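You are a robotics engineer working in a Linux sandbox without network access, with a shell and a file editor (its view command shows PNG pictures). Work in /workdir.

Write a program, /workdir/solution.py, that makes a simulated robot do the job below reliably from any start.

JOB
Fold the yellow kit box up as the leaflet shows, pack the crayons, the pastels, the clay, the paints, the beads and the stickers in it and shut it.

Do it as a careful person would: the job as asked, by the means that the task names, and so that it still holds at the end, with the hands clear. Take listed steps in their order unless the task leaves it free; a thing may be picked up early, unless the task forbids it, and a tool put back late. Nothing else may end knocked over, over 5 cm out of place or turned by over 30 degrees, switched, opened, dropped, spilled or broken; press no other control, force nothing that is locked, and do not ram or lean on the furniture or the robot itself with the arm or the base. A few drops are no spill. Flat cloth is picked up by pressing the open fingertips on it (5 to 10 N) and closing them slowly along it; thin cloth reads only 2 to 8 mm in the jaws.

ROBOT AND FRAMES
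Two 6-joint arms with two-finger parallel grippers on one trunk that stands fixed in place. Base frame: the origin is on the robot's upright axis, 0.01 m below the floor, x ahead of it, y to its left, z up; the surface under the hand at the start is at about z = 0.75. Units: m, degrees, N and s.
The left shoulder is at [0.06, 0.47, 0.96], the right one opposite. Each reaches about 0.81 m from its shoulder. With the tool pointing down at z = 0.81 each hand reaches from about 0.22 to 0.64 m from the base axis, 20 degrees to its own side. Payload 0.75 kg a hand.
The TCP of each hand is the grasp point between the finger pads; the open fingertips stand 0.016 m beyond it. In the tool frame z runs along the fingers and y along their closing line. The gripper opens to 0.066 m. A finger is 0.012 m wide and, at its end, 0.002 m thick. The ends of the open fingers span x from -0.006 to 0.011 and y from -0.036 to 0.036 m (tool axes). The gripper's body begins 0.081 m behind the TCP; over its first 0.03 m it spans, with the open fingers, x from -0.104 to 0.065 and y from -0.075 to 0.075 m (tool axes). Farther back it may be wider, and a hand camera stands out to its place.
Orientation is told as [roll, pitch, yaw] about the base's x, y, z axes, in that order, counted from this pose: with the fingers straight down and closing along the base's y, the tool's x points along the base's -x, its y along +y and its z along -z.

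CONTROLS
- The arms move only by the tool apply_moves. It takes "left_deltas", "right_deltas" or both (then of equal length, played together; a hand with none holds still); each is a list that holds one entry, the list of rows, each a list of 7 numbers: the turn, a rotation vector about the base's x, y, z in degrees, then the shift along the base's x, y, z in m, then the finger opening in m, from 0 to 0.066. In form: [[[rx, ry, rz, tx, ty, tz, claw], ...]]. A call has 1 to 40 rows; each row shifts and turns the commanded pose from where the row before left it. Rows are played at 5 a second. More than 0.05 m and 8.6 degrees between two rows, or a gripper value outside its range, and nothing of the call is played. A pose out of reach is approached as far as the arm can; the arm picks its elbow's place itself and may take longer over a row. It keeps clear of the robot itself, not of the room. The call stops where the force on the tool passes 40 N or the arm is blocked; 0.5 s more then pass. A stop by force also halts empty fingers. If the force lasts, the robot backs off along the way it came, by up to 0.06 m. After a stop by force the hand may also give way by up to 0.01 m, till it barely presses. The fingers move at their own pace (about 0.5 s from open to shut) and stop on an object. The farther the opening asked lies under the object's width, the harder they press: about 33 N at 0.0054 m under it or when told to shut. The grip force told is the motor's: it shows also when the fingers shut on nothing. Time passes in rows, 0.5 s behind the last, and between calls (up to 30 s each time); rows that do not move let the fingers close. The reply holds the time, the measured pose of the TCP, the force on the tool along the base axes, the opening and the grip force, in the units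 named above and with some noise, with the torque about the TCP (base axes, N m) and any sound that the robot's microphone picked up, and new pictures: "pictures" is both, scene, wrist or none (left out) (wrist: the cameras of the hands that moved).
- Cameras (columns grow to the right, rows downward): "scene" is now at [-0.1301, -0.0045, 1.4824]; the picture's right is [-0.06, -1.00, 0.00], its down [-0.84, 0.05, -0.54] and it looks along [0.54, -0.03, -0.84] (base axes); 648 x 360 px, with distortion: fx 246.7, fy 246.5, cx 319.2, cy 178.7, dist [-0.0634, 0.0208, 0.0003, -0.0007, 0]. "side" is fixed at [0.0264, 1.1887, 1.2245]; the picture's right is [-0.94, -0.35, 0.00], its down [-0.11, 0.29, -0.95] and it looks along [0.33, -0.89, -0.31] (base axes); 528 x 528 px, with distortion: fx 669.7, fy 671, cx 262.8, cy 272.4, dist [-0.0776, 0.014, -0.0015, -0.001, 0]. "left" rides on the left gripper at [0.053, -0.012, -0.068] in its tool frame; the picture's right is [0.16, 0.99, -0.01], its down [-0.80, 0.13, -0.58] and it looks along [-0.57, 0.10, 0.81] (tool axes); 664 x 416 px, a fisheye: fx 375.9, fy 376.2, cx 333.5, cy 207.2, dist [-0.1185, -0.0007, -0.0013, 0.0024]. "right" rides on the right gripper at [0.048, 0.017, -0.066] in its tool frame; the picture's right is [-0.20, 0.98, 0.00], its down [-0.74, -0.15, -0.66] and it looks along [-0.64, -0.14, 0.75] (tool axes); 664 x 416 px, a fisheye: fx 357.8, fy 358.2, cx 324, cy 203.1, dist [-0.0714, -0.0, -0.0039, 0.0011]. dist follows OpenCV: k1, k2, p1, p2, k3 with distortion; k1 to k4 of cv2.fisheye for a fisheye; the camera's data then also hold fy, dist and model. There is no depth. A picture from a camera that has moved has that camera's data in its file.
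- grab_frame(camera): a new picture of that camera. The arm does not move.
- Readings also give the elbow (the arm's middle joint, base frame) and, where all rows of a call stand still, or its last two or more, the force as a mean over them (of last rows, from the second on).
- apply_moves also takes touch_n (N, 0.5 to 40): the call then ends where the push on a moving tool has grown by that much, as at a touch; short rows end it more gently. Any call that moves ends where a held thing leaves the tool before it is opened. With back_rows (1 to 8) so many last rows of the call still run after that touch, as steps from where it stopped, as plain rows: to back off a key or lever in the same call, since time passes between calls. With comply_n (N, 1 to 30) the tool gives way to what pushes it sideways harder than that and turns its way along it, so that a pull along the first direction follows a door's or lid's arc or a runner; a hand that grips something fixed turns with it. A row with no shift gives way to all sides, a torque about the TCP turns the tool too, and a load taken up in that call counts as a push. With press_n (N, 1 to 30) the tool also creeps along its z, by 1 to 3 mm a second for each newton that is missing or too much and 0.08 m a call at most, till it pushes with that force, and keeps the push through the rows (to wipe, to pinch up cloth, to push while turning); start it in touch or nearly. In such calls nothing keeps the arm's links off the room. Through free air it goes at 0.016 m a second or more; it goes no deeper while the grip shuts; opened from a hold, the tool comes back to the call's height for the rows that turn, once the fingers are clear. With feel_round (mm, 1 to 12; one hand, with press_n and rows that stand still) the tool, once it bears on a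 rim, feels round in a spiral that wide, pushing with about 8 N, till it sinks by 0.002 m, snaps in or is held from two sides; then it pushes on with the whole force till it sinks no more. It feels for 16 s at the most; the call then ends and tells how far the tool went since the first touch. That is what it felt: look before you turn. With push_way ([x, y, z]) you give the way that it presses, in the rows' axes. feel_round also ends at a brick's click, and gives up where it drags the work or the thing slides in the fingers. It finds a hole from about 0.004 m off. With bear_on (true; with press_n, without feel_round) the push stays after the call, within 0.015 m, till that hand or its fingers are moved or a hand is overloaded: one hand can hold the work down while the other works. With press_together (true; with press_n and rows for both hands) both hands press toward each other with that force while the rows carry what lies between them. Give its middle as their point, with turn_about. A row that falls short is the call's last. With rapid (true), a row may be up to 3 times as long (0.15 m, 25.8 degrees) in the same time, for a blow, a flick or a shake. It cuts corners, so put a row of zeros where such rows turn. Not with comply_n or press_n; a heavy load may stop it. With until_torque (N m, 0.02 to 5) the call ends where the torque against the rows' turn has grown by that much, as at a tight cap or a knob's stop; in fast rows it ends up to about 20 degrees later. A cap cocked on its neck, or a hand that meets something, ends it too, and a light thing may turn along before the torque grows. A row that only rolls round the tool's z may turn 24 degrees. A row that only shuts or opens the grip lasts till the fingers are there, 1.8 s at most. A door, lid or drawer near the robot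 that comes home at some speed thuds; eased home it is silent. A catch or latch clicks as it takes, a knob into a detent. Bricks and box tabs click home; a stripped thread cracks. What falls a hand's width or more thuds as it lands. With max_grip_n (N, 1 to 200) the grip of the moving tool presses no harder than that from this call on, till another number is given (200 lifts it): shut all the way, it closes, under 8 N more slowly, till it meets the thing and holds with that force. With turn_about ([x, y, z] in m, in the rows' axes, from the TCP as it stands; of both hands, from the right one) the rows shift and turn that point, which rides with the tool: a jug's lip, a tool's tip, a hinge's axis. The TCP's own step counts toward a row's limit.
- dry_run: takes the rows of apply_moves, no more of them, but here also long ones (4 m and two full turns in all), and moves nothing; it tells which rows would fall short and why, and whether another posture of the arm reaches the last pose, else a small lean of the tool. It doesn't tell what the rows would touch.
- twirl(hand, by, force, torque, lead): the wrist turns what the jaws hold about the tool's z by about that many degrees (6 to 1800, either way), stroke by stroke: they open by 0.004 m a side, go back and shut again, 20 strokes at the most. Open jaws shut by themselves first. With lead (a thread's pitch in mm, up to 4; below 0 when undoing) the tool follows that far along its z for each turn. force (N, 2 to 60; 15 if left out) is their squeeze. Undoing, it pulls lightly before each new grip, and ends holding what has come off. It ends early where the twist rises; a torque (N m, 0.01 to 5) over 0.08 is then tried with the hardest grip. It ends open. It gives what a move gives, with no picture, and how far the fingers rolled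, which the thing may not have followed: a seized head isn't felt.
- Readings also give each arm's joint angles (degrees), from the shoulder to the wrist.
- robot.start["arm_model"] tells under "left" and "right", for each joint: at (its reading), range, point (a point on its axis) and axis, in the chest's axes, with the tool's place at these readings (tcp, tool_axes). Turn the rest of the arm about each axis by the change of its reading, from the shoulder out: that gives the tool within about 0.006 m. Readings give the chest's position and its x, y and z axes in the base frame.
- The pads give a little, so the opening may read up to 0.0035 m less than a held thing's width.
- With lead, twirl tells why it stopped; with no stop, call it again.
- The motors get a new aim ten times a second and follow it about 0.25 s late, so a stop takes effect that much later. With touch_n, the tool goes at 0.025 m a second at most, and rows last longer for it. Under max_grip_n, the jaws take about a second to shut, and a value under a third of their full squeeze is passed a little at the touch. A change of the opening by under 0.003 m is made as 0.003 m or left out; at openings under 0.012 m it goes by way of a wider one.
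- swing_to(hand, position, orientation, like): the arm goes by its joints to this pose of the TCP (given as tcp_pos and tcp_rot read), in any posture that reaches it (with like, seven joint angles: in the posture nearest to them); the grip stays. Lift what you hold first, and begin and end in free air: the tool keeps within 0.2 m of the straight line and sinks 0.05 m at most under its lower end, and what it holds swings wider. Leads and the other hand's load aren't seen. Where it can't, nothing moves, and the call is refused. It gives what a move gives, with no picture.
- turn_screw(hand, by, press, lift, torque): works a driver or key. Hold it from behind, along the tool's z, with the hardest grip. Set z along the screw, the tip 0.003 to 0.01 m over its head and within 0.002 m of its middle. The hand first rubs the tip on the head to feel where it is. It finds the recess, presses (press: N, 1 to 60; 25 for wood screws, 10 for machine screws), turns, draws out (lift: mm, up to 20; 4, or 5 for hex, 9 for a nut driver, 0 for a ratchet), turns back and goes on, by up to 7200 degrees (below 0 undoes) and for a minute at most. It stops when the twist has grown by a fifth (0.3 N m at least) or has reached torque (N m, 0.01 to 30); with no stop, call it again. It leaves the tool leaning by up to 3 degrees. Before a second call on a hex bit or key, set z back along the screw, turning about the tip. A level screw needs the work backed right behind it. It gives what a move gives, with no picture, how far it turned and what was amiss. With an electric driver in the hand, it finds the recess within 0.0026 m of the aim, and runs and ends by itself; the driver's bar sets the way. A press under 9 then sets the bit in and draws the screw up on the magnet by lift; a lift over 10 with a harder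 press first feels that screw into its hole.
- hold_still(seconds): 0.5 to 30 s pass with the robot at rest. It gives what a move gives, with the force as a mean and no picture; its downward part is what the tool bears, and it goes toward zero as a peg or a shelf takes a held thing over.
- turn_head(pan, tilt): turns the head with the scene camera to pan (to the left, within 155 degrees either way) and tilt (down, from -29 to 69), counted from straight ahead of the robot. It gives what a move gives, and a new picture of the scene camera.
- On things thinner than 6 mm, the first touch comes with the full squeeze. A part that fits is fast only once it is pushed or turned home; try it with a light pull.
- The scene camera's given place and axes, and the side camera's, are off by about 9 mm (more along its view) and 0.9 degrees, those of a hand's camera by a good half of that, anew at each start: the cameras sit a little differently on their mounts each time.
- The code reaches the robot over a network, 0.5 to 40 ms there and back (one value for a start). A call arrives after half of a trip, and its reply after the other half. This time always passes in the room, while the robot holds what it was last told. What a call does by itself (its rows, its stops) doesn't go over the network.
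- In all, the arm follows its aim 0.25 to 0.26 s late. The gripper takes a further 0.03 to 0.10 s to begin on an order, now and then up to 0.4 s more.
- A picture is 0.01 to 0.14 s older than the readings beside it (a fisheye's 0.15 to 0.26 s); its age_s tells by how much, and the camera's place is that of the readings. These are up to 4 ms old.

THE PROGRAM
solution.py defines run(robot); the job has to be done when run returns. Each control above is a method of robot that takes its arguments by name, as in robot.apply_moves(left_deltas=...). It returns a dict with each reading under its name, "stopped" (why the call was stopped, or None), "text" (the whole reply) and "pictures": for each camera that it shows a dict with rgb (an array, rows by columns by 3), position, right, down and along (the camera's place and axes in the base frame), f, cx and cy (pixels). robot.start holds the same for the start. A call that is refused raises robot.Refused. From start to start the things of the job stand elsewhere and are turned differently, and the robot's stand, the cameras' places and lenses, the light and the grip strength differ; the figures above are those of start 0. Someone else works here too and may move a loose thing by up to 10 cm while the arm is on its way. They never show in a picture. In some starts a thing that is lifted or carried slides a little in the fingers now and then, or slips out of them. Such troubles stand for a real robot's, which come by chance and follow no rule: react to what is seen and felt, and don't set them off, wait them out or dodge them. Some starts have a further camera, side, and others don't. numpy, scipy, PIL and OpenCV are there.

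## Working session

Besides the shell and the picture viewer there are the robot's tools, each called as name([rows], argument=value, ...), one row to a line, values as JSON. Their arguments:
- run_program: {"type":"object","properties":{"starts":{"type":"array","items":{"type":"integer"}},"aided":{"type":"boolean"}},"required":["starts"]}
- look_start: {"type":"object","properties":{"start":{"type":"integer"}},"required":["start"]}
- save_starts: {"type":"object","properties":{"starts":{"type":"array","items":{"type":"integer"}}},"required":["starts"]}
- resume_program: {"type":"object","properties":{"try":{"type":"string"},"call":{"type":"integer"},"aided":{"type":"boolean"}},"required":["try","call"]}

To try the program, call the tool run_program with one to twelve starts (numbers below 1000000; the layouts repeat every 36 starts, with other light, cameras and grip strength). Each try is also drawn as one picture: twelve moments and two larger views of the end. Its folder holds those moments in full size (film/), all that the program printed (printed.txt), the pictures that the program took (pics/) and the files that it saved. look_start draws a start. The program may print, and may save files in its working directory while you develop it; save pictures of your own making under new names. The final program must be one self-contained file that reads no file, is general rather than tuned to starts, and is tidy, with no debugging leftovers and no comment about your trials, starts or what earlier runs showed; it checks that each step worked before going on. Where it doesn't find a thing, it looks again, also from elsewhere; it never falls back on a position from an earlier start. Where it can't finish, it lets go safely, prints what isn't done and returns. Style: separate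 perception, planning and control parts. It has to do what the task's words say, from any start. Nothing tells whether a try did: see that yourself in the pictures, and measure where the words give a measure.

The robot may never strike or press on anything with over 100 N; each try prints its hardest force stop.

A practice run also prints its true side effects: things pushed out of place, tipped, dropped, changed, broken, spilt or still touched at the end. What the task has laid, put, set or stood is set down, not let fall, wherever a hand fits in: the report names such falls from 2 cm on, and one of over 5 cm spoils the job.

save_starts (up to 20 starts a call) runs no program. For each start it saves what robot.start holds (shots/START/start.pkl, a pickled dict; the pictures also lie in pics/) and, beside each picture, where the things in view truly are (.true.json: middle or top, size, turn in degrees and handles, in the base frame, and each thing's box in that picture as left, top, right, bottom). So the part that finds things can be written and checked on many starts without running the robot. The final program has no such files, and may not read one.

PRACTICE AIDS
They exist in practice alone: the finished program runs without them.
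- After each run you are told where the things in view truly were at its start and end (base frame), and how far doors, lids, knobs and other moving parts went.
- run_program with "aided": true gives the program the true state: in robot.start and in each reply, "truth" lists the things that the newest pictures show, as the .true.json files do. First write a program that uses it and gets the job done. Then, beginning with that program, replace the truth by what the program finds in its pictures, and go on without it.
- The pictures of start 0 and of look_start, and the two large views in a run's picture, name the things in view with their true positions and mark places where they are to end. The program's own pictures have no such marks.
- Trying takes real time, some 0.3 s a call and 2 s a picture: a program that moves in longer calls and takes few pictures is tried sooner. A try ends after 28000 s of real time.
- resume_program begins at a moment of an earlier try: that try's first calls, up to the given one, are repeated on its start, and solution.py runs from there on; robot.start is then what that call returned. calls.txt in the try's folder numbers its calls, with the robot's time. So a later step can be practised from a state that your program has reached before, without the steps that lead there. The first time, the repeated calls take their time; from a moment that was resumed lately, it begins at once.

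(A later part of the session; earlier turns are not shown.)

```bash
cd /workdir; cat > geo0.py <<'E'
import json,glob,numpy as np
np.set_printoptions(precision=4,suppress=True,linewidth=200)
acc={};sz={}
for i in range(36):
    T={}
    for f in glob.glob(f'shots/{i}/pics/*.true.json'):
        for t in json.load(open(f))['things']: T[t['name']]=t
    b=T['yellow kit box'];a=np.radians(b['yaw']);R=np.array([[np.cos(a),-np.sin(a),0],[np.sin(a),np.cos(a),0],[0,0,1]]);c=np.array(b['centre'])
    for n,t in T.items():
        if n.startswith('yellow kit box '):
            d=acc.setdefault(n,{})
            for k in ['centre','pivot','top']:
                if k in t: d.setdefault(k,[]).append(R.T@(np.array(t[k])-c))
            if 'handles' in t: d.setdefault('h',[]).append(R.T@(np.array(t['handles'][0])-c))
            if 'axis' in t: d.setdefault('axis',[]).append(R.T@np.array(t['axis'])); d.setdefault('so',[]).append(t['shut_open']+[t['now']])
        elif n!='yellow kit box': sz.setdefault(n,[]).append(t['size']+[t['tilt']])
for n,d in acc.items():
    print(n)
    for k,v in d.items(): print('    ',k,np.mean(v,0),np.std(v,0),len(v))
for n,v in sz.items(): print(n,np.min(v,0),np.mean(v,0),np.max(v,0))
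E
python3 geo0.py; python3 -c "
import cv2,numpy as np
im=cv2.imread('shots/0/pics/000_right.png')[::-1,::-1]
cv2.imwrite('v/a.png',cv2.resize(im,None,fx=2.5,fy=2.5,interpolation=cv2.INTER_CUBIC))
import mujoco;print(mujoco.__version__)"
```

```text
yellow kit box inside
     top [-0.0002  0.0018  0.0016] [0.0004 0.0004 0.0005] 36
yellow kit box right front ear
     centre [ 0.1215 -0.1173  0.    ] [0.0006 0.0007 0.    ] 32
     pivot [ 0.1223 -0.088   0.    ] [0.0006 0.0008 0.    ] 32
     h [ 0.1171 -0.14    0.    ] [0.0008 0.0008 0.    ] 32
     axis [-1.0003  0.0003  0.    ] [0.0024 0.0057 0.    ] 32
     so [90.  0.  0.] [0. 0. 0.] 32
yellow kit box right side
     centre [0.1216 0.0002 0.    ] [0.0004 0.0008 0.    ] 28
     pivot [0.0963 0.0003 0.    ] [0.0003 0.0006 0.    ] 28
     axis [-0.0001 -1.0001  0.    ] [0.0055 0.0024 0.    ] 28
     so [90.  0.  0.] [0. 0. 0.] 28
yellow kit box right lid wing
     centre [0.1115 0.2316 0.    ] [0.0013 0.0006 0.    ] 27
     pivot [0.092  0.2284 0.    ] [0.0012 0.0006 0.    ] 27
     h [0.126 0.243 0.   ] [0.0013 0.0007 0.    ] 27
     axis [-0.0006 -0.9999  0.    ] [0.0055 0.0024 0.    ] 27
     so [90.  0.  0.] [0. 0. 0.] 27
yellow kit box right back ear
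     centre [0.1214 0.1165 0.    ] [0.0007 0.0006 0.    ] 25
     pivot [0.122  0.0885 0.    ] [0.0006 0.0006 0.    ] 25
     h [0.1171 0.138  0.    ] [0.0007 0.0006 0.    ] 25
     axis [ 1.0003 -0.      0.    ] [0.0026 0.0053 0.    ] 25
     so [90.  0.  0.] [0. 0. 0.] 25
yellow kit box lid
     centre [-0.      0.2284  0.    ] [0.0012 0.0004 0.    ] 25
     pivot [-0.0001  0.1417  0.    ] [0.0008 0.0004 0.    ] 25
     axis [ 0.9998 -0.0001  0.    ] [0.0023 0.0054 0.    ] 25
     so [90.  0.  0.] [0. 0. 0.] 25
yellow kit box back wall
     centre [-0.      0.1169  0.    ] [0.0007 0.0004 0.    ] 21
     pivot [-0.0001  0.0917  0.    ] [0.0006 0.0004 0.    ] 21
     axis [1.0001 0.0002 0.    ] [0.0023 0.0043 0.    ] 21
     so [90.  0.  0.] [0. 0. 0.] 21
yellow kit box front wall
     centre [-0.0001 -0.1166  0.    ] [0.0007 0.0004 0.    ] 31
     pivot [-0.0001 -0.0915  0.    ] [0.0006 0.0004 0.    ] 31
     axis [-1.0002  0.      0.    ] [0.0025 0.0058 0.    ] 31
     so [90.  0.  0.] [0. 0. 0.] 31
yellow kit box wall top
     centre [-0.     -0.1451  0.    ] [0.0009 0.0004 0.    ] 29
     pivot [-0.0001 -0.1415  0.    ] [0.0009 0.0004 0.    ] 29
     axis [-1.0003 -0.0001  0.    ] [0.0024 0.0057 0.    ] 29
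     so [90.  0.  0.] [0. 0. 0.] 29
yellow kit box inner wall
     centre [-0.0001 -0.173   0.    ] [0.001  0.0004 0.    ] 27
     pivot [-0.0001 -0.1484  0.    ] [0.0009 0.0004 0.    ] 27
     h [-0.0001 -0.1895  0.    ] [0.0011 0.0004 0.    ] 27
     axis [-1.0002 -0.0001  0.    ] [0.0024 0.0059 0.    ] 27
     so [90.  0.  0.] [0. 0. 0.] 27
yellow kit box left front ear
     centre [-0.1213 -0.1175  0.    ] [0.0007 0.0008 0.    ] 11
     pivot [-0.1224 -0.0885  0.    ] [0.0007 0.0007 0.    ] 11
     h [-0.1113 -0.1403  0.    ] [0.0008 0.0008 0.    ] 11
     axis [-1.0004 -0.0008  0.    ] [0.0025 0.0065 0.    ] 11
     so [90.  0.  0.] [0. 0. 0.] 11
yellow kit box left side
     centre [-0.1218  0.0003  0.    ] [0.0004 0.0005 0.    ] 8
     pivot [-0.0965  0.0004  0.    ] [0.0005 0.0005 0.    ] 8
     axis [0.0023 1.0009 0.    ] [0.0061 0.0025 0.    ] 8
     so [90.  0.  0.] [0. 0. 0.] 8
yellow kit box left back ear
     centre [-0.1213  0.1164  0.    ] [0.0006 0.0008 0.    ] 6
     pivot [-0.1222  0.0885  0.    ] [0.0006 0.0003 0.    ] 6
     h [-0.1113  0.1377  0.    ] [0.0007 0.0005 0.    ] 6
     axis [1.0002 0.0009 0.    ] [0.0022 0.005  0.    ] 6
     so [90.  0.  0.] [0. 0. 0.] 6
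yellow kit box left lid wing
     centre [-0.1116  0.2318  0.    ] [0.0009 0.0005 0.    ] 8
     pivot [-0.092   0.2285  0.    ] [0.0011 0.0002 0.    ] 8
     h [-0.1259  0.2429  0.    ] [0.0013 0.0005 0.    ] 8
     axis [-0.0013  1.0003  0.    ] [0.0042 0.0022 0.    ] 8
     so [90.  0.  0.] [0. 0. 0.] 8
yellow kit box lid flap
     centre [0.0007 0.3354 0.    ] [0.0018 0.0004 0.    ] 10
     pivot [0.0006 0.3147 0.    ] [0.0019 0.0003 0.    ] 10
     h [0.0005 0.3488 0.    ] [0.002  0.0003 0.    ] 10
     axis [ 0.9991 -0.002   0.    ] [0.0024 0.0055 0.    ] 10
     so [90.  0.  0.] [0. 0. 0.] 10
crayons [0.082 0.048 0.017 0.   ] [0.0872 0.0515 0.0178 0.    ] [0.094 0.056 0.019 0.   ]
pastels [0.069 0.039 0.018 0.   ] [0.0752 0.0426 0.019  0.    ] [0.08  0.045 0.02  0.   ]
clay [0.065 0.033 0.02  0.   ] [0.0703 0.036  0.0211 0.    ] [0.076 0.039 0.023 0.   ]
paints [0.058 0.03  0.017 0.   ] [0.062  0.0321 0.0179 0.    ] [0.067 0.035 0.019 0.   ]
beads [0.044 0.033 0.019 0.   ] [0.0484 0.0363 0.0211 0.    ] [0.052 0.039 0.023 0.   ]
stickers [0.048 0.037 0.015 0.   ] [0.0521 0.0401 0.0159 0.    ] [0.056 0.043 0.017 0.   ]
3.10.0
```

View /workdir/v/a.png

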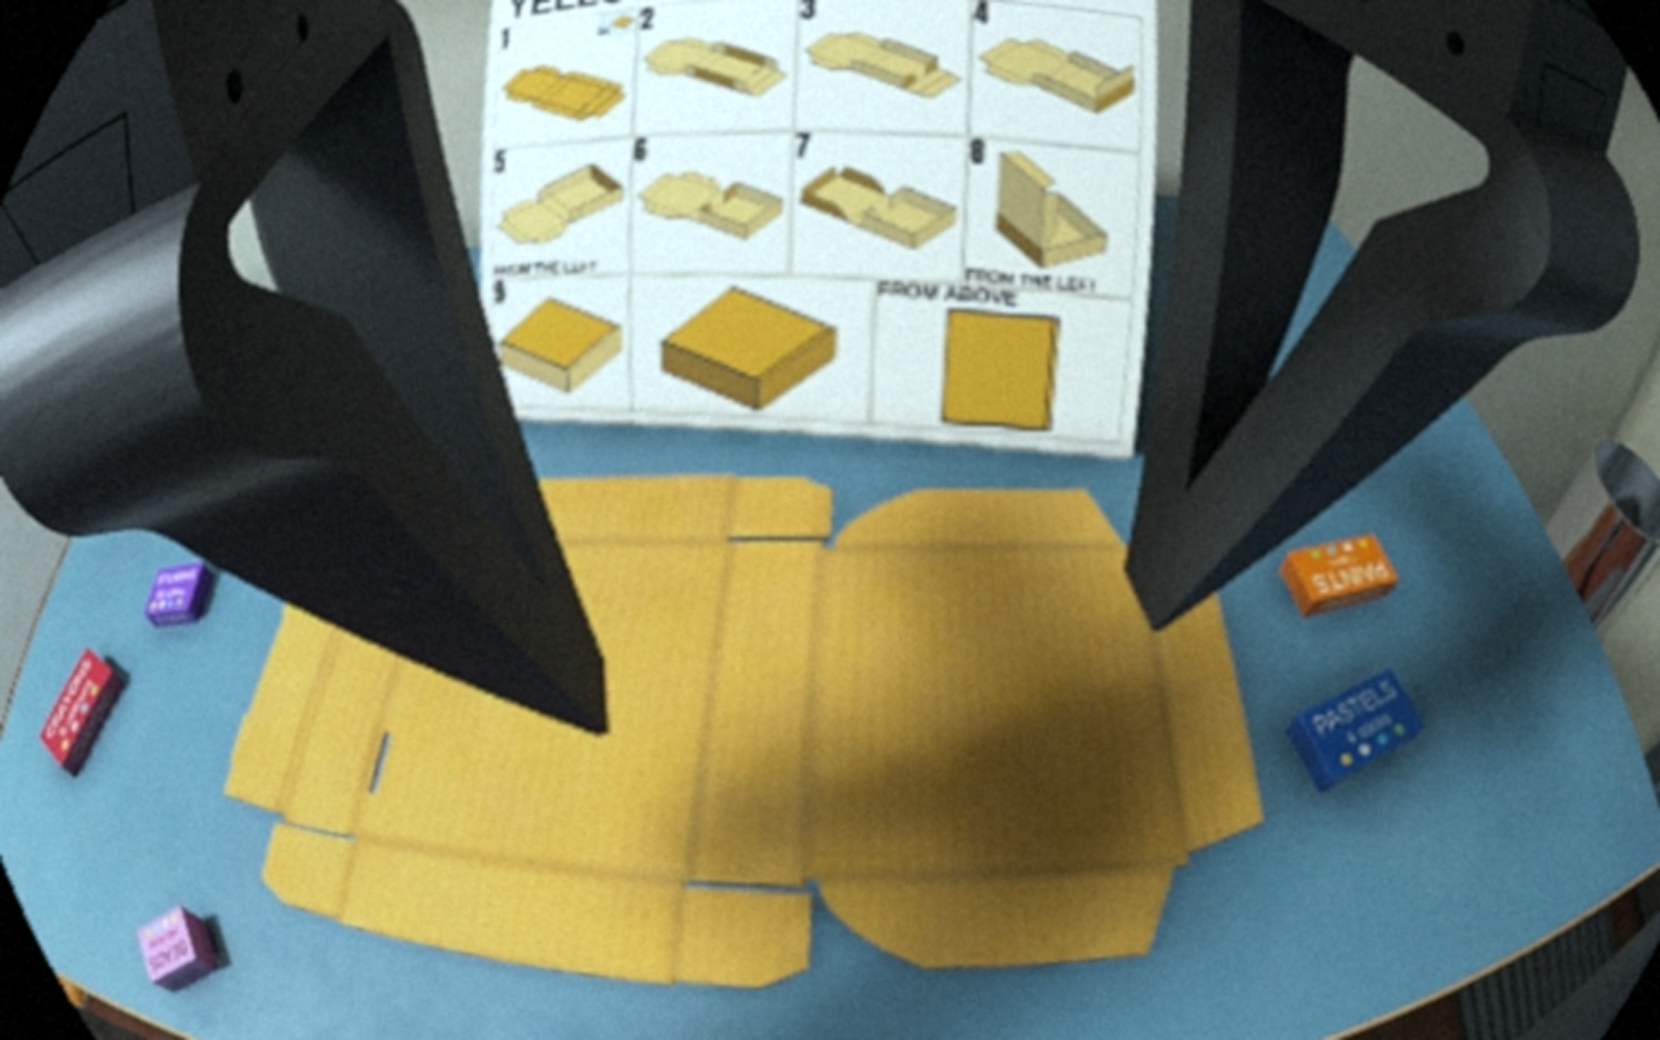

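```bash
cd /workdir; mkdir -p src; cat > src/base0.py <<'E'
import pickle, time
import cv2
import numpy as np
from scipy.spatial.transform import Rotation as Rot
np.set_printoptions(precision=4, suppress=True, linewidth=200)
DOWN = np.diag([-1.0, 1.0, -1.0])
def rpy(r, p, y): return Rot.from_euler('xyz', [r, p, y], degrees=True).as_matrix() @ DOWN
def rotv(v): return Rot.from_rotvec(v, degrees=True).as_matrix()
def logv(R): return Rot.from_matrix(R).as_rotvec(degrees=True)
LOG = []
class Bot:
    def __init__(s, robot):
        s.r = robot; s.last = robot.start; LOG.append(dict(robot.start, tag='start'))
        s.cmd = {h: [s.pos(h), s.rot(h), s.last[h + '_width']] for h in ('left', 'right')}
    def pos(s, h): return np.array(s.last[h + '_tcp_pos'])
    def rot(s, h): return rpy(*s.last[h + '_tcp_rot'])
    def note(s, res, tag=''):
        s.last = {**s.last, **res}
        LOG.append(dict(res, tag=tag, cmd={h: [np.array(x) for x in c] for h, c in s.cmd.items()}))
    def go(s, tag='', step=0.03, turn=7, still=0, left=None, right=None, **kw):
        tg = {h: t for h, t in (('left', left), ('right', right)) if t is not None}
        n = 1; d = {}
        for h, t in tg.items():
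            p, R, w = [c if x is None else x for x, c in zip(t, s.cmd[h])]
            d[h] = (logv(R @ s.cmd[h][1].T), np.array(p) - s.cmd[h][0], min(w, 0.066))
            n = max(n, int(np.ceil(np.linalg.norm(d[h][0]) / turn)), int(np.ceil(np.linalg.norm(d[h][1]) / step)))
            s.cmd[h] = [np.array(p, float), R, w]
        for h, (r, t, w) in d.items():
            kw[h + '_deltas'] = [[[*map(float, r / n), *map(float, t / n), float(w)]] * n + [[0] * 6 + [float(w)]] * still]
        t0 = time.time()
        res = s.r.apply_moves(**kw); s.note(res, tag)
        for h in tg:
            print(tag, h, 't', res['time_s'], 'rt %.1f' % (time.time() - t0), 'n', n, 'pos', s.pos(h), 'err', np.round((s.pos(h) - s.cmd[h][0]) * 1000, 1), np.round(logv(s.rot(h) @ s.cmd[h][1].T), 1), 'F', res[h + '_wrist_force'], 'w', res[h + '_width'], res['stopped'])
        return res
    def grab(s, cam, tag=''):
        res = s.r.grab_frame(camera=cam); s.note(res, tag); return res
def save():
    pickle.dump(LOG, open('log.pkl', 'wb'))
E
cat > src/e1.py <<'E'
def run(robot):
    b = Bot(robot)
    try:
        r = b.go('still', left=(None, None, None), right=(None, None, None), still=2)
        print(r['text'])
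        b.go('still', left=(None, None, None), right=(None, None, None), still=2)
        b.go('leaf', right=([0.55, -0.12, 0.98], rpy(0, -25, 0), 0.066))
        r = b.grab('right', 'leaf'); print(r.keys(), r['text'])
        b.go('back', right=([0.40, -0.08, 0.90], rpy(0, 0, 0), 0.066), left=([0.40, 0.15, 0.92], rpy(0, 0, 0), 0.066))
        b.go('look', left=([0.40, 0.06, 0.89], rpy(0, -45, -90), 0.066))
        b.grab('left', 'f0'); b.grab('side', 'f0')
        b.go('shut', right=(None, None, 0.0), still=3)
        b.grab('left', 'f1')
        b.go('turn', right=(None, rpy(0, 0, 90), 0.0))
        b.grab('left', 'f2'); b.grab('right', 'f2'); b.grab('side', 'f2')
        b.go('open', right=(None, None, 0.066), still=3)
        b.grab('left', 'f3'); b.grab('scene', 'f3')
        b.go('away', left=([0.40, 0.2, 0.95], rpy(0, 0, 0), 0.066))
        b.go('over', right=([0.45, -0.2, 0.80], rpy(0, 0, 0), 0.0))
        r = b.go('touch', right=([0.45, -0.2, 0.74], None, 0.0), step=0.004, touch_n=4)
        print(r['text'])
        b.cmd['right'][0] = b.pos('right')
        b.go('still', right=(None, None, None), still=2)
        for i in range(6):
            b.go('press', right=(b.cmd['right'][0] - [0, 0, 0.003], None, None), still=2)
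        for i in range(10):
            b.go('up', right=(b.cmd['right'][0] + [0, 0, 0.003], None, None), still=2)
        b.go('up', right=(b.cmd['right'][0] + [0, 0, 0.05], None, None), still=2)
    finally:
        save()
E
cat src/base0.py src/e1.py > solution.py
```

```text
(no output)
```

run_program(starts=[0], aided=true)

```text
start 0: the program ran to its end; ended at 47 s after 38 calls; force stops 0; side effects: none; picture: runs/003_start0/film.png
truly, at the start (base frame, m): yellow kit box middle [0.501, 0.004, 0.751], turned 168.0 degrees; crayons middle [0.517, 0.389, 0.759], turned -29.0 degrees; yellow kit box inside top [0.501, 0.002, 0.753], turned 168.0 degrees; pastels middle [0.38, -0.4, 0.759], turned -83.0 degrees; clay middle [0.572, -0.48, 0.761], turned 84.0 degrees; paints middle [0.473, -0.439, 0.758], turned 89.0 degrees; beads middle [0.35, 0.239, 0.761], turned 116.0 degrees; stickers middle [0.608, 0.299, 0.758], turned -93.0 degrees; yellow kit box right front ear middle [0.407, 0.144, 0.751], turned to -0.0 degrees (shut 90.0, open 0.0); yellow kit box right side middle [0.382, 0.029, 0.751], turned to 0.0 degrees (shut 90.0, open 0.0); yellow kit box right lid wing middle [0.344, -0.199, 0.751], turned to 0.0 degrees (shut 90.0, open 0.0); yellow kit box right back ear middle [0.358, -0.085, 0.751], turned to 0.0 degrees (shut 90.0, open 0.0); yellow kit box lid middle [0.453, -0.22, 0.751], turned to 0.0 degrees (shut 90.0, open 0.0); yellow kit box back wall middle [0.477, -0.111, 0.751], turned to -0.0 degrees (shut 90.0, open 0.0); yellow kit box front wall middle [0.526, 0.118, 0.751], turned to -0.0 degrees (shut 90.0, open 0.0); yellow kit box wall top middle [0.532, 0.145, 0.751], turned to -0.0 degrees (shut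 90.0, open 0.0)
truly, at the end (base frame, m): yellow kit box middle [0.501, 0.003, 0.751], turned 168.0 degrees; crayons middle [0.517, 0.389, 0.759], turned -29.0 degrees; yellow kit box inside top [0.501, 0.001, 0.753], turned 168.0 degrees; pastels middle [0.38, -0.4, 0.759], turned -83.0 degrees; clay middle [0.572, -0.48, 0.761], turned 84.0 degrees; paints middle [0.473, -0.439, 0.758], turned 89.0 degrees; beads middle [0.35, 0.239, 0.761], turned 116.0 degrees; stickers middle [0.608, 0.299, 0.758], turned -93.0 degrees; yellow kit box lid middle [0.452, -0.22, 0.751], turned to 0.0 degrees (shut 90.0, open 0.0); yellow kit box back wall middle [0.476, -0.111, 0.751], turned to -0.0 degrees (shut 90.0, open 0.0); yellow kit box right lid wing middle [0.342, -0.199, 0.751], turned to 0.0 degrees (shut 90.0, open 0.0); yellow kit box lid flap middle [0.429, -0.325, 0.751], turned to 0.0 degrees (shut 90.0, open 0.0); yellow kit box left lid wing middle [0.56, -0.247, 0.751], turned to 0.0 degrees (shut 90.0, open 0.0); yellow kit box right back ear middle [0.357, -0.085, 0.751], turned to 0.0 degrees (shut 90.0, open 0.0); yellow kit box left back ear middle [0.595, -0.137, 0.751], turned to 0.0 degrees (shut 90.0, open 0.0); yellow kit box right front ear middle [0.408, 0.144, 0.751], turned to 0.0 degrees (shut 90.0, open 0.0)
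truly, parts that move: yellow kit box right front ear turns from 90 (shut) to 0 (open) degrees: -0 at the start, -0 to -0 on the way, 0 at the end; yellow kit box right side turns from 90 (shut) to 0 (open) degrees: 0 at the start, 0 to 0 on the way, 0 at the end; yellow kit box right lid wing turns from 90 (shut) to 0 (open) degrees: 0 at the start, 0 to 0 on the way, 0 at the end; yellow kit box right back ear turns from 90 (shut) to 0 (open) degrees: 0 at the start, 0 to 0 on the way, 0 at the end; yellow kit box lid turns from 90 (shut) to 0 (open) degrees: 0 at the start, 0 to 0 on the way, 0 at the end; yellow kit box back wall turns from 90 (shut) to 0 (open) degrees: -0 at the start, -0 to -0 on the way, -0 at the end; yellow kit box front wall turns from 90 (shut) to 0 (open) degrees: -0 at the start, -0 to -0 on the way, -0 at the end; yellow kit box wall top turns from 90 (shut) to 0 (open) degrees: -0 at the start, -0 to -0 on the way, -0 at the end
.0], [0.0, 1.0, 0.0], [0.0, 0.0, 1.0]]
head pan, tilt: [-3.4, 57.0]
stopped in row 12 (right hand): the force on the tool changed by as much as was asked; the commanded pose now lies on the row's line, as far along as the tool got
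still right t 27.6 rt 1.3 n 1 pos [ 0.4463 -0.2013  0.7679] err [-0.2 -0.1  0. ] [ 0.3  0.1 -0.1] F [4.7, 2.6, -0.9] w 0.0 None
press right t 28.7 rt 1.2 n 1 pos [ 0.4464 -0.2013  0.7679] err [-0.1 -0.1  3. ] [ 0.4  0.1 -0.1] F [3.4, 2.6, 2.7] w 0.0 None
press right t 29.8 rt 1.8 n 1 pos [ 0.4469 -0.201   0.7679] err [0.4 0.2 6. ] [ 0.5 -0.1 -0.1] F [1.6, 0.9, 6.5] w 0.0 None
press right t 30.9 rt 1.4 n 1 pos [ 0.447  -0.201   0.7679] err [0.5 0.2 9. ] [ 0.6 -0.2 -0.1] F [1.0, 0.8, 14.1] w 0.0 None
press right t 32.0 rt 1.7 n 1 pos [ 0.4477 -0.2005  0.7678] err [ 1.2  0.7 11.9] [ 0.7 -0.4  0. ] F [-3.2, -3.0, 13.4] w 0.0 None
press right t 33.2 rt 1.7 n 1 pos [ 0.4491 -0.1994  0.7678] err [ 2.6  1.8 14.9] [ 0.9 -0.7  0. ] F [-3.2, -2.4, 17.3] w 0.0 None
press right t 34.3 rt 1.7 n 1 pos [ 0.4496 -0.1991  0.7678] err [ 3.1  2.1 17.9] [ 1.  -0.8  0. ] F [-6.3, -4.8, 20.4] w 0.0 None
up right t 35.4 rt 1.8 n 1 pos [ 0.4496 -0.1991  0.7677] err [ 3.1  2.1 14.8] [ 1.  -0.8  0. ] F [-6.3, -5.0, 19.1] w 0.0 None
up right t 36.5 rt 1.5 n 1 pos [ 0.4495 -0.1991  0.7678] err [ 3.   2.1 11.9] [ 1.  -0.8  0. ] F [-7.4, -4.5, 14.5] w 0.0 None
up right t 37.6 rt 1.4 n 1 pos [ 0.4494 -0.1991  0.7678] err [2.9 2.1 8.9] [ 1.  -0.7 -0.1] F [-4.6, -3.6, 9.8] w 0.0 None
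up right t 38.8 rt 1.5 n 1 pos [ 0.4491 -0.1993  0.7678] err [2.6 1.9 5.9] [ 1.  -0.6 -0.1] F [-1.8, -1.2, 5.1] w 0.0 None
up right t 39.9 rt 2.0 n 1 pos [ 0.4471 -0.2008  0.768 ] err [0.6 0.4 3.1] [ 0.6 -0.1 -0.1] F [0.0, -0.8, 1.0] w 0.0 None
up right t 41.0 rt 1.8 n 1 pos [ 0.4461 -0.2009  0.7681] err [-0.4  0.3  0.2] [ 0.4  0.2 -0.1] F [1.5, 0.3, -1.1] w 0.0 None
up right t 42.1 rt 1.6 n 1 pos [ 0.4454 -0.2018  0.7676] err [-1.1 -0.6 -3.3] [ 0.2  0.4 -0.1] F [4.4, 2.9, -3.2] w 0.0 None
up right t 43.3 rt 1.5 n 1 pos [ 0.4441 -0.2025  0.7677] err [-2.4 -1.3 -6.2] [ 0.   0.8 -0.1] F [3.8, 2.7, -4.0] w 0.0 None
up right t 44.4 rt 0.8 n 1 pos [ 0.4432 -0.2033  0.7683] err [-3.3 -2.1 -8.6] [-0.2  1.  -0.1] F [6.9, 3.7, -6.3] w 0.0 None
up right t 45.5 rt 0.9 n 1 pos [ 0.4429 -0.2035  0.7708] err [-3.6 -2.3 -9.1] [-0.2  1.1 -0.1] F [5.6, 3.9, -5.4] w 0.0 None
up right t 46.8 rt 1.1 n 2 pos [ 0.4422 -0.2038  0.8198] err [ -4.3  -2.6 -10.1] [-0.4  1.4 -0.1] F [1.7, 0.9, -6.4] w 0.0 None
```

```bash
cd /workdir; ls runs/003_start0 runs/003_start0/pics | tr '\n' ' '; head -c 7000 runs/003_start0/printed.txt | grep -v '^press\|^up\|^chest\|^head\|elbow'; head -5 runs/003_start0/calls.txt
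```

```text
runs/003_start0: calls.txt film film.png log.pkl pics printed.txt solution.py  runs/003_start0/pics: 000_left.json 000_left.png 000_right.json 000_right.png 000_scene.json 000_scene.png 000_side.json 000_side.png 004_right.json 004_right.png 008_left.json 008_left.png 009_side.json 009_side.png 012_left.json 012_left.png 014_left.json 014_left.png 015_right.json 015_right.png 016_side.json 016_side.png 019_left.json 019_left.png 020_scene.json 020_scene.png still left t 1.2 rt 0.7 n 1 pos [0.3386 0.0987 1.0451] err [ 0.2 -0.2  0. ] [-0.1 -0.1  0. ] F [4.0, -5.4, 3.8] w 0.0659 None
still right t 1.2 rt 0.7 n 1 pos [ 0.321  -0.1466  1.0536] err [-0.1  0.   0. ] [ 0.1  0.  -0.1] F [2.4, 2.3, 1.3] w 0.0659 None
time_s: 1.2
left_tcp_pos: [0.3386, 0.0987, 1.0451]
left_tcp_rot: [0.7, 0.5, -0.3]
left_wrist_force: [4.0, -5.4, 3.8]
left_mean force: [3.76, -4.88, 2.97]
left_torque: [0.16, 0.22, 0.04]
left_width: 0.0659
left_gripper_force: 0.1
left_joint angles: [53.1, 22.3, 0.0, 62.0, 0.0, 96.6, 52.8]
right_tcp_pos: [0.321, -0.1466, 1.0536]
right_tcp_rot: [-0.6, 0.5, 0.2]
right_wrist_force: [2.4, 2.3, 1.3]
right_mean force: [1.28, 2.27, 1.67]
right_torque: [-0.11, -0.03, 0.03]
right_width: 0.0659
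right_gripper_force: 0.2
right_joint angles: [51.1, 11.6, 0.0, 76.1, 0.0, 93.1, 50.8]
left joints allow a turn about the tool's z of: [220.0, -120.0]
right joints allow a turn about the tool's z of: [120.0, -220.0]
still left t 2.3 rt 0.7 n 1 pos [0.3386 0.0987 1.0451] err [ 0.2 -0.2  0. ] [-0.1 -0.1  0. ] F [4.4, -5.8, 3.6] w 0.0659 None
still right t 2.3 rt 0.7 n 1 pos [ 0.321  -0.1466  1.0536] err [-0.1  0.   0. ] [ 0.1  0.  -0.1] F [1.9, 2.7, 2.3] w 0.0659 None
leaf right t 4.8 rt 1.5 n 9 pos [ 0.5459 -0.1215  0.9781] err [-4.1 -1.5 -1.9] [0.2 0.7 0.4] F [-11.5, -9.1, -1.8] w 0.0659 None
dict_keys(['stopped', 'text', 'taken', 'truth', 'pictures']) taken
back left t 6.5 rt 1.1 n 6 pos [0.3996 0.1515 0.9284] err [-0.4  1.5  8.4] [-0.4 -0.4  0.1] F [-0.8, 0.5, 2.6] w 0.0659 None
back right t 6.5 rt 1.1 n 6 pos [ 0.3985 -0.0811  0.893 ] err [-1.5 -1.1 -7. ] [-0.7  0.2  0.1] F [7.4, 7.9, -0.1] w 0.0659 None
look left t 10.1 rt 2.4 n 15 pos [0.396  0.0629 0.8918] err [-4.   2.9  1.8] [ 0.1  1.4 -0.7] F [-6.4, 4.0, 2.1] w 0.0659 None
shut right t 11.8 rt 1.1 n 1 pos [ 0.3967 -0.0812  0.8906] err [-3.3 -1.2 -9.4] [-0.6  0.6  0.1] F [8.5, 11.3, -0.8] w 0.0 None
turn right t 15.1 rt 2.1 n 13 pos [ 0.3966 -0.0819  0.8971] err [-3.4 -1.9 -2.9] [-0.4  1.9 -0.3] F [-2.4, -3.2, -0.7] w 0.0 None
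open right t 16.9 rt 1.1 n 1 pos [ 0.3972 -0.0824  0.897 ] err [-2.8 -2.4 -3. ] [-0.5  1.7 -0.2] F [-3.9, -4.7, -0.6] w 0.0659 None
away left t 20.4 rt 2.1 n 15 pos [0.3971 0.2009 0.9536] err [-2.9  0.9  3.6] [-0.7  0.  -0.3] F [-7.1, 5.2, -1.5] w 0.0659 None
over right t 23.6 rt 1.8 n 13 pos [ 0.4459 -0.2013  0.8007] err [-4.1 -1.3  0.7] [0.4 0.2 0.3] F [3.1, 1.5, 0.7] w 0.0 None
touch right t 26.4 rt 2.5 n 16 pos [ 0.4465 -0.2012  0.7679] err [-3.5 -1.2 27.9] [ 0.4  0.1 -0.1] F [0.2, 0.4, -0.4] w 0.0 stopped in row 12 (right hand): the force on the tool changed by as much as was asked; the commanded pose now lies on the row's line, as far along as the tool got
time_s: 26.4
left_tcp_pos: [0.3972, 0.2011, 0.9537]
left_tcp_rot: [-0.7, 0.0, -0.3]
left_wrist_force: [-1.2, 0.7, -0.8]
left_torque: [-0.15, -0.03, 0.0]
left_width: 0.0659
left_gripper_force: 0.0
left_joint angles: [38.3, 16.1, 0.0, 89.1, 0.6, 74.4, 37.8]
right_tcp_pos: [0.4465, -0.2012, 0.7679]
right_tcp_rot: [0.4, 0.1, -0.1]
right_wrist_force: [0.2, 0.4, -0.4]
right_torque: [0.06, -0.18, -0.01]
right_width: 0.0
right_gripper_force: 25.8
right_joint angles: [34.7, 39.2, 0.0, 89.4, 0.5, 51.3, 34.4]
right joints allow a turn about the tool's z of: [140.0, -210.0]
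stopped in row 12 (right hand): the force on the tool changed by as much as was asked; the commanded pose now lies on the row's line, as far along as the tool got
still right t 27.6 rt 1.3 n 1 pos [ 0.4463 -0.2013  0.7679] err [-0.2 -0.1  0. ] [ 0.3  0.1 -0.1] F [4.7, 2.6, -0.9] w 0.0 None
1 1.2 s apply_moves
2 2.3 s apply_moves
3 4.8 s apply_moves
4 4.8 s grab_frame
5 6.5 s apply_moves
```

View /workdir/runs/003_start0/film.png

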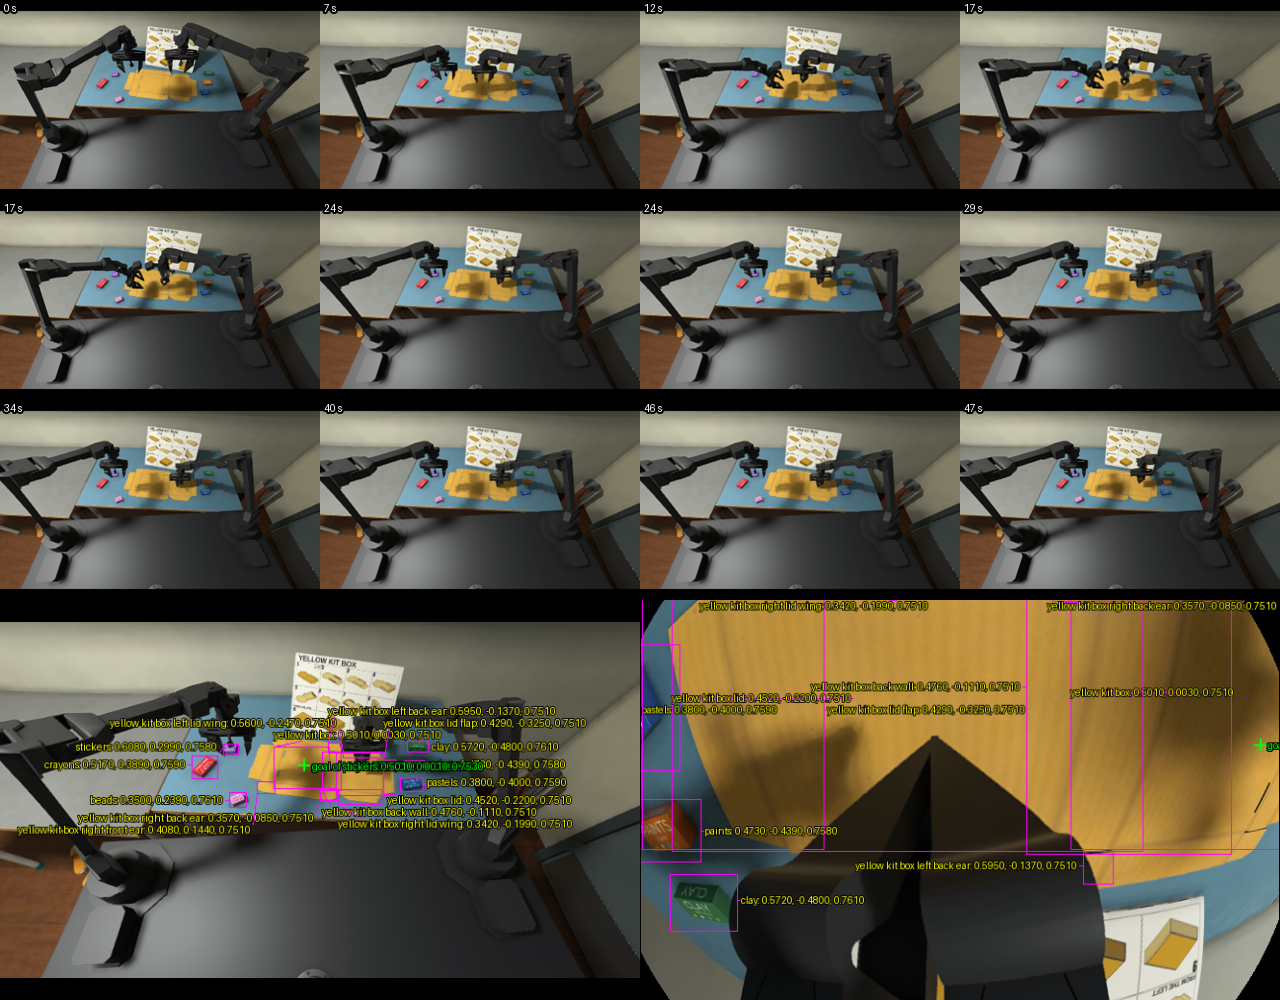

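```bash
cd /workdir; cat > mont.py <<'E'
import sys,cv2,numpy as np,glob
# usage: mont.py out cols scale files...
out,cols,sc=sys.argv[1],int(sys.argv[2]),float(sys.argv[3])
ims=[]
for f in sys.argv[4:]:
    im=cv2.imread(f)
    if '_left' in f or '_right' in f: im=im[::-1,::-1].copy()
    k=min(664/im.shape[1],416/im.shape[0]); im=cv2.resize(im,None,fx=k*sc,fy=k*sc,interpolation=cv2.INTER_AREA if k*sc<1 else cv2.INTER_CUBIC)
    c=np.zeros((int(416*sc)+1,int(664*sc)+1,3),np.uint8); c[:im.shape[0],:im.shape[1]]=(255*(im/255.)**0.75).astype(np.uint8)
    cv2.putText(c,f.split('/')[-1][:-4],(3,12),0,0.45,(0,255,0),1); ims.append(c)
while len(ims)%cols: ims.append(np.zeros_like(ims[0]))
cv2.imwrite(out,np.vstack([np.hstack(ims[i:i+cols]) for i in range(0,len(ims),cols)]))
E
P=runs/003_start0/pics; python3 mont.py v/m.png 2 1.1 $P/004_right.png $P/008_left.png $P/012_left.png $P/014_left.png $P/015_right.png $P/016_side.png
```

```text
(no output)
```

View /workdir/v/m.png

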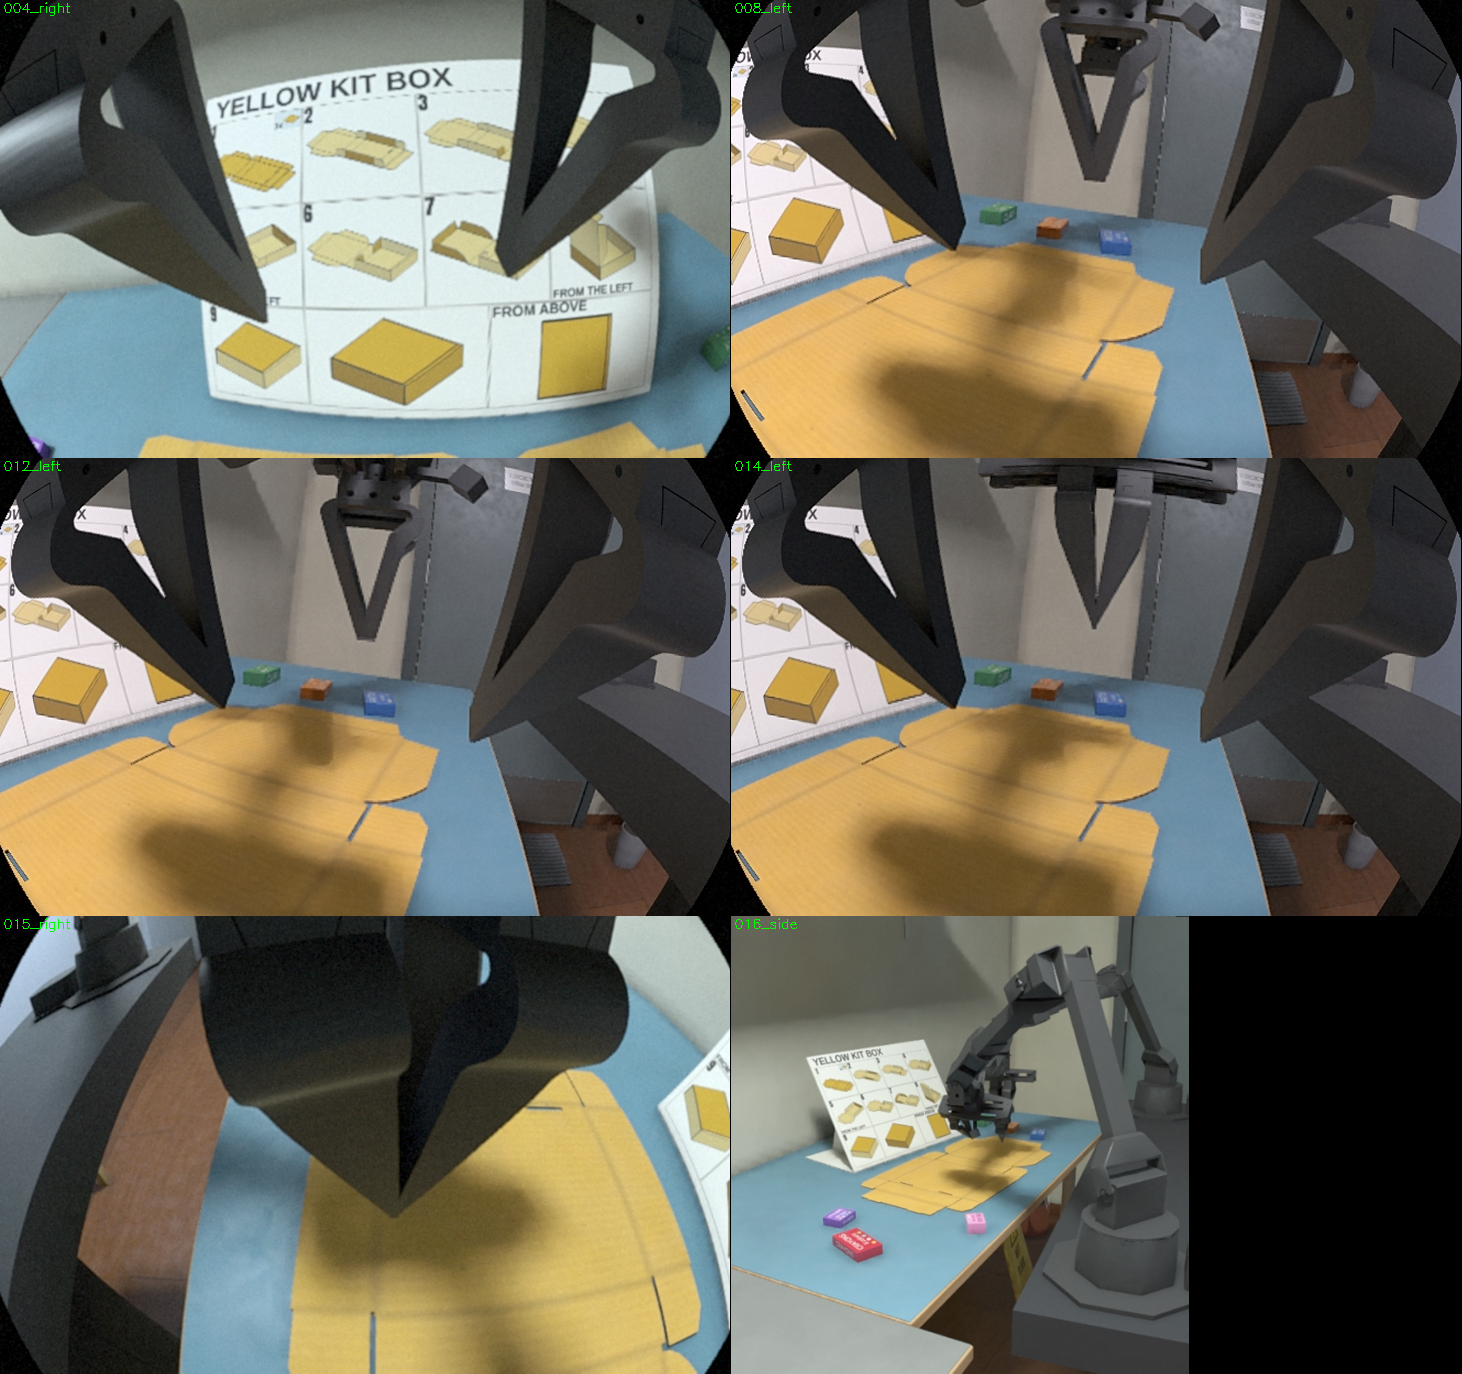

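```bash
cd /workdir; cat > dev.py <<'E'
import pickle,json,glob,cv2,numpy as np
from scipy.spatial.transform import Rotation as Rot
np.set_printoptions(precision=4,suppress=True,linewidth=200)
def proj_cam(pic,Q):
    k=pic['dist']
    if pic['model']=='fisheye':
        r=np.hypot(Q[...,0],Q[...,1])+1e-12; t=np.arctan2(r,Q[...,2]); t2=t*t
        s=t*(1+t2*(k[0]+t2*(k[1]+t2*(k[2]+t2*k[3]))))/r; x,y=Q[...,0]*s,Q[...,1]*s
    else:
        a,b=Q[...,0]/Q[...,2],Q[...,1]/Q[...,2]; r2=a*a+b*b; s=1+r2*(k[0]+r2*(k[1]+r2*k[4]))
        x=a*s+2*k[2]*a*b+k[3]*(r2+2*a*a); y=b*s+k[2]*(r2+2*b*b)+2*k[3]*a*b
    return np.stack([pic['f']*x+pic['cx'],pic['fy']*y+pic['cy']],-1)
def campose(pic):
    T=np.eye(4); u,_,v=np.linalg.svd(np.stack([pic['right'],pic['down'],pic['along']],1)); T[:3,:3]=u@v; T[:3,3]=pic['position']; return T
def proj(pic,P,T=None):
    T=campose(pic) if T is None else T
    return proj_cam(pic,(P-T[:3,3])@T[:3,:3])
def truth(i):
    T={}
    for f in glob.glob(f'/workdir/shots/{i%36}/pics/*.true.json'):
        for t in json.load(open(f))['things']: T[t['name']]=t
    return T
LOC={'right front ear':(.1215,-.1173),'right side':(.1215,0),'right lid wing':(.1115,.2316),'right back ear':(.1214,.1165),'lid':(0,.2283),'back wall':(0,.1166),'front wall':(0,-.1166),'wall top':(0,-.145),'inner wall':(0,-.173),'left front ear':(-.1215,-.1173),'left side':(-.1215,0),'left back ear':(-.1214,.1165),'left lid wing':(-.1115,.2316),'lid flap':(0,.3354)}
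def true_box(T):
    if isinstance(T,list): T={t['name']:t for t in T}
    A=[(0,0)];B=[T['yellow kit box']['centre'][:2]]
    for n,l in LOC.items():
        t=T.get('yellow kit box '+n)
        if t: A.append(l);B.append(t['centre'][:2])
    A=np.array(A);B=np.array(B);a=A-A.mean(0);b=B-B.mean(0)
    y=np.arctan2((a[:,0]*b[:,1]-a[:,1]*b[:,0]).sum(),(a*b).sum())
    M=np.eye(4);M[:3,:3]=Rot.from_rotvec([0,0,y]).as_matrix();M[:2,3]=B.mean(0)-M[:2,:2]@A.mean(0)
    zs=[t['foot_top_z'][0] for t in T.values() if 'foot_top_z' in t][:1]+[T['yellow kit box']['centre'][2]-.0015]+[t['centre'][2]-t['size'][2]/2 for t in T.values() if 'foot_top_z' in t]
    M[2,3]=np.mean(zs)
    return M
def shot(i): return pickle.load(open(f'/workdir/shots/{i}/start.pkl','rb'))
def rect(pic,B,T=None,res=0.0005,z=0.003,xr=(-.17,.17),yr=(-.22,.38)):
    Y,X=np.meshgrid(np.arange(*yr,res),np.arange(*xr,res))
    P=np.stack([X,Y,0*X+z],-1)@B[:3,:3].T+B[:3,3]
    uv=proj(pic,P,T).astype(np.float32)
    return cv2.remap(pic['rgb'],uv[...,0],uv[...,1],cv2.INTER_CUBIC)
E
python3 -c "
from dev import *
ims=[]
for i,c in [(0,'right'),(0,'left'),(1,'right'),(4,'left'),(4,'right'),(1,'scene')]:
    ims.append(rect(shot(i)['pictures'][c],true_box(truth(i)),res=0.0008))
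cv2.imwrite('v/m.png',np.vstack([np.hstack(ims[i:i+2]) for i in (0,2,4)])[...,::-1])
"
```

```text
(no output)
```

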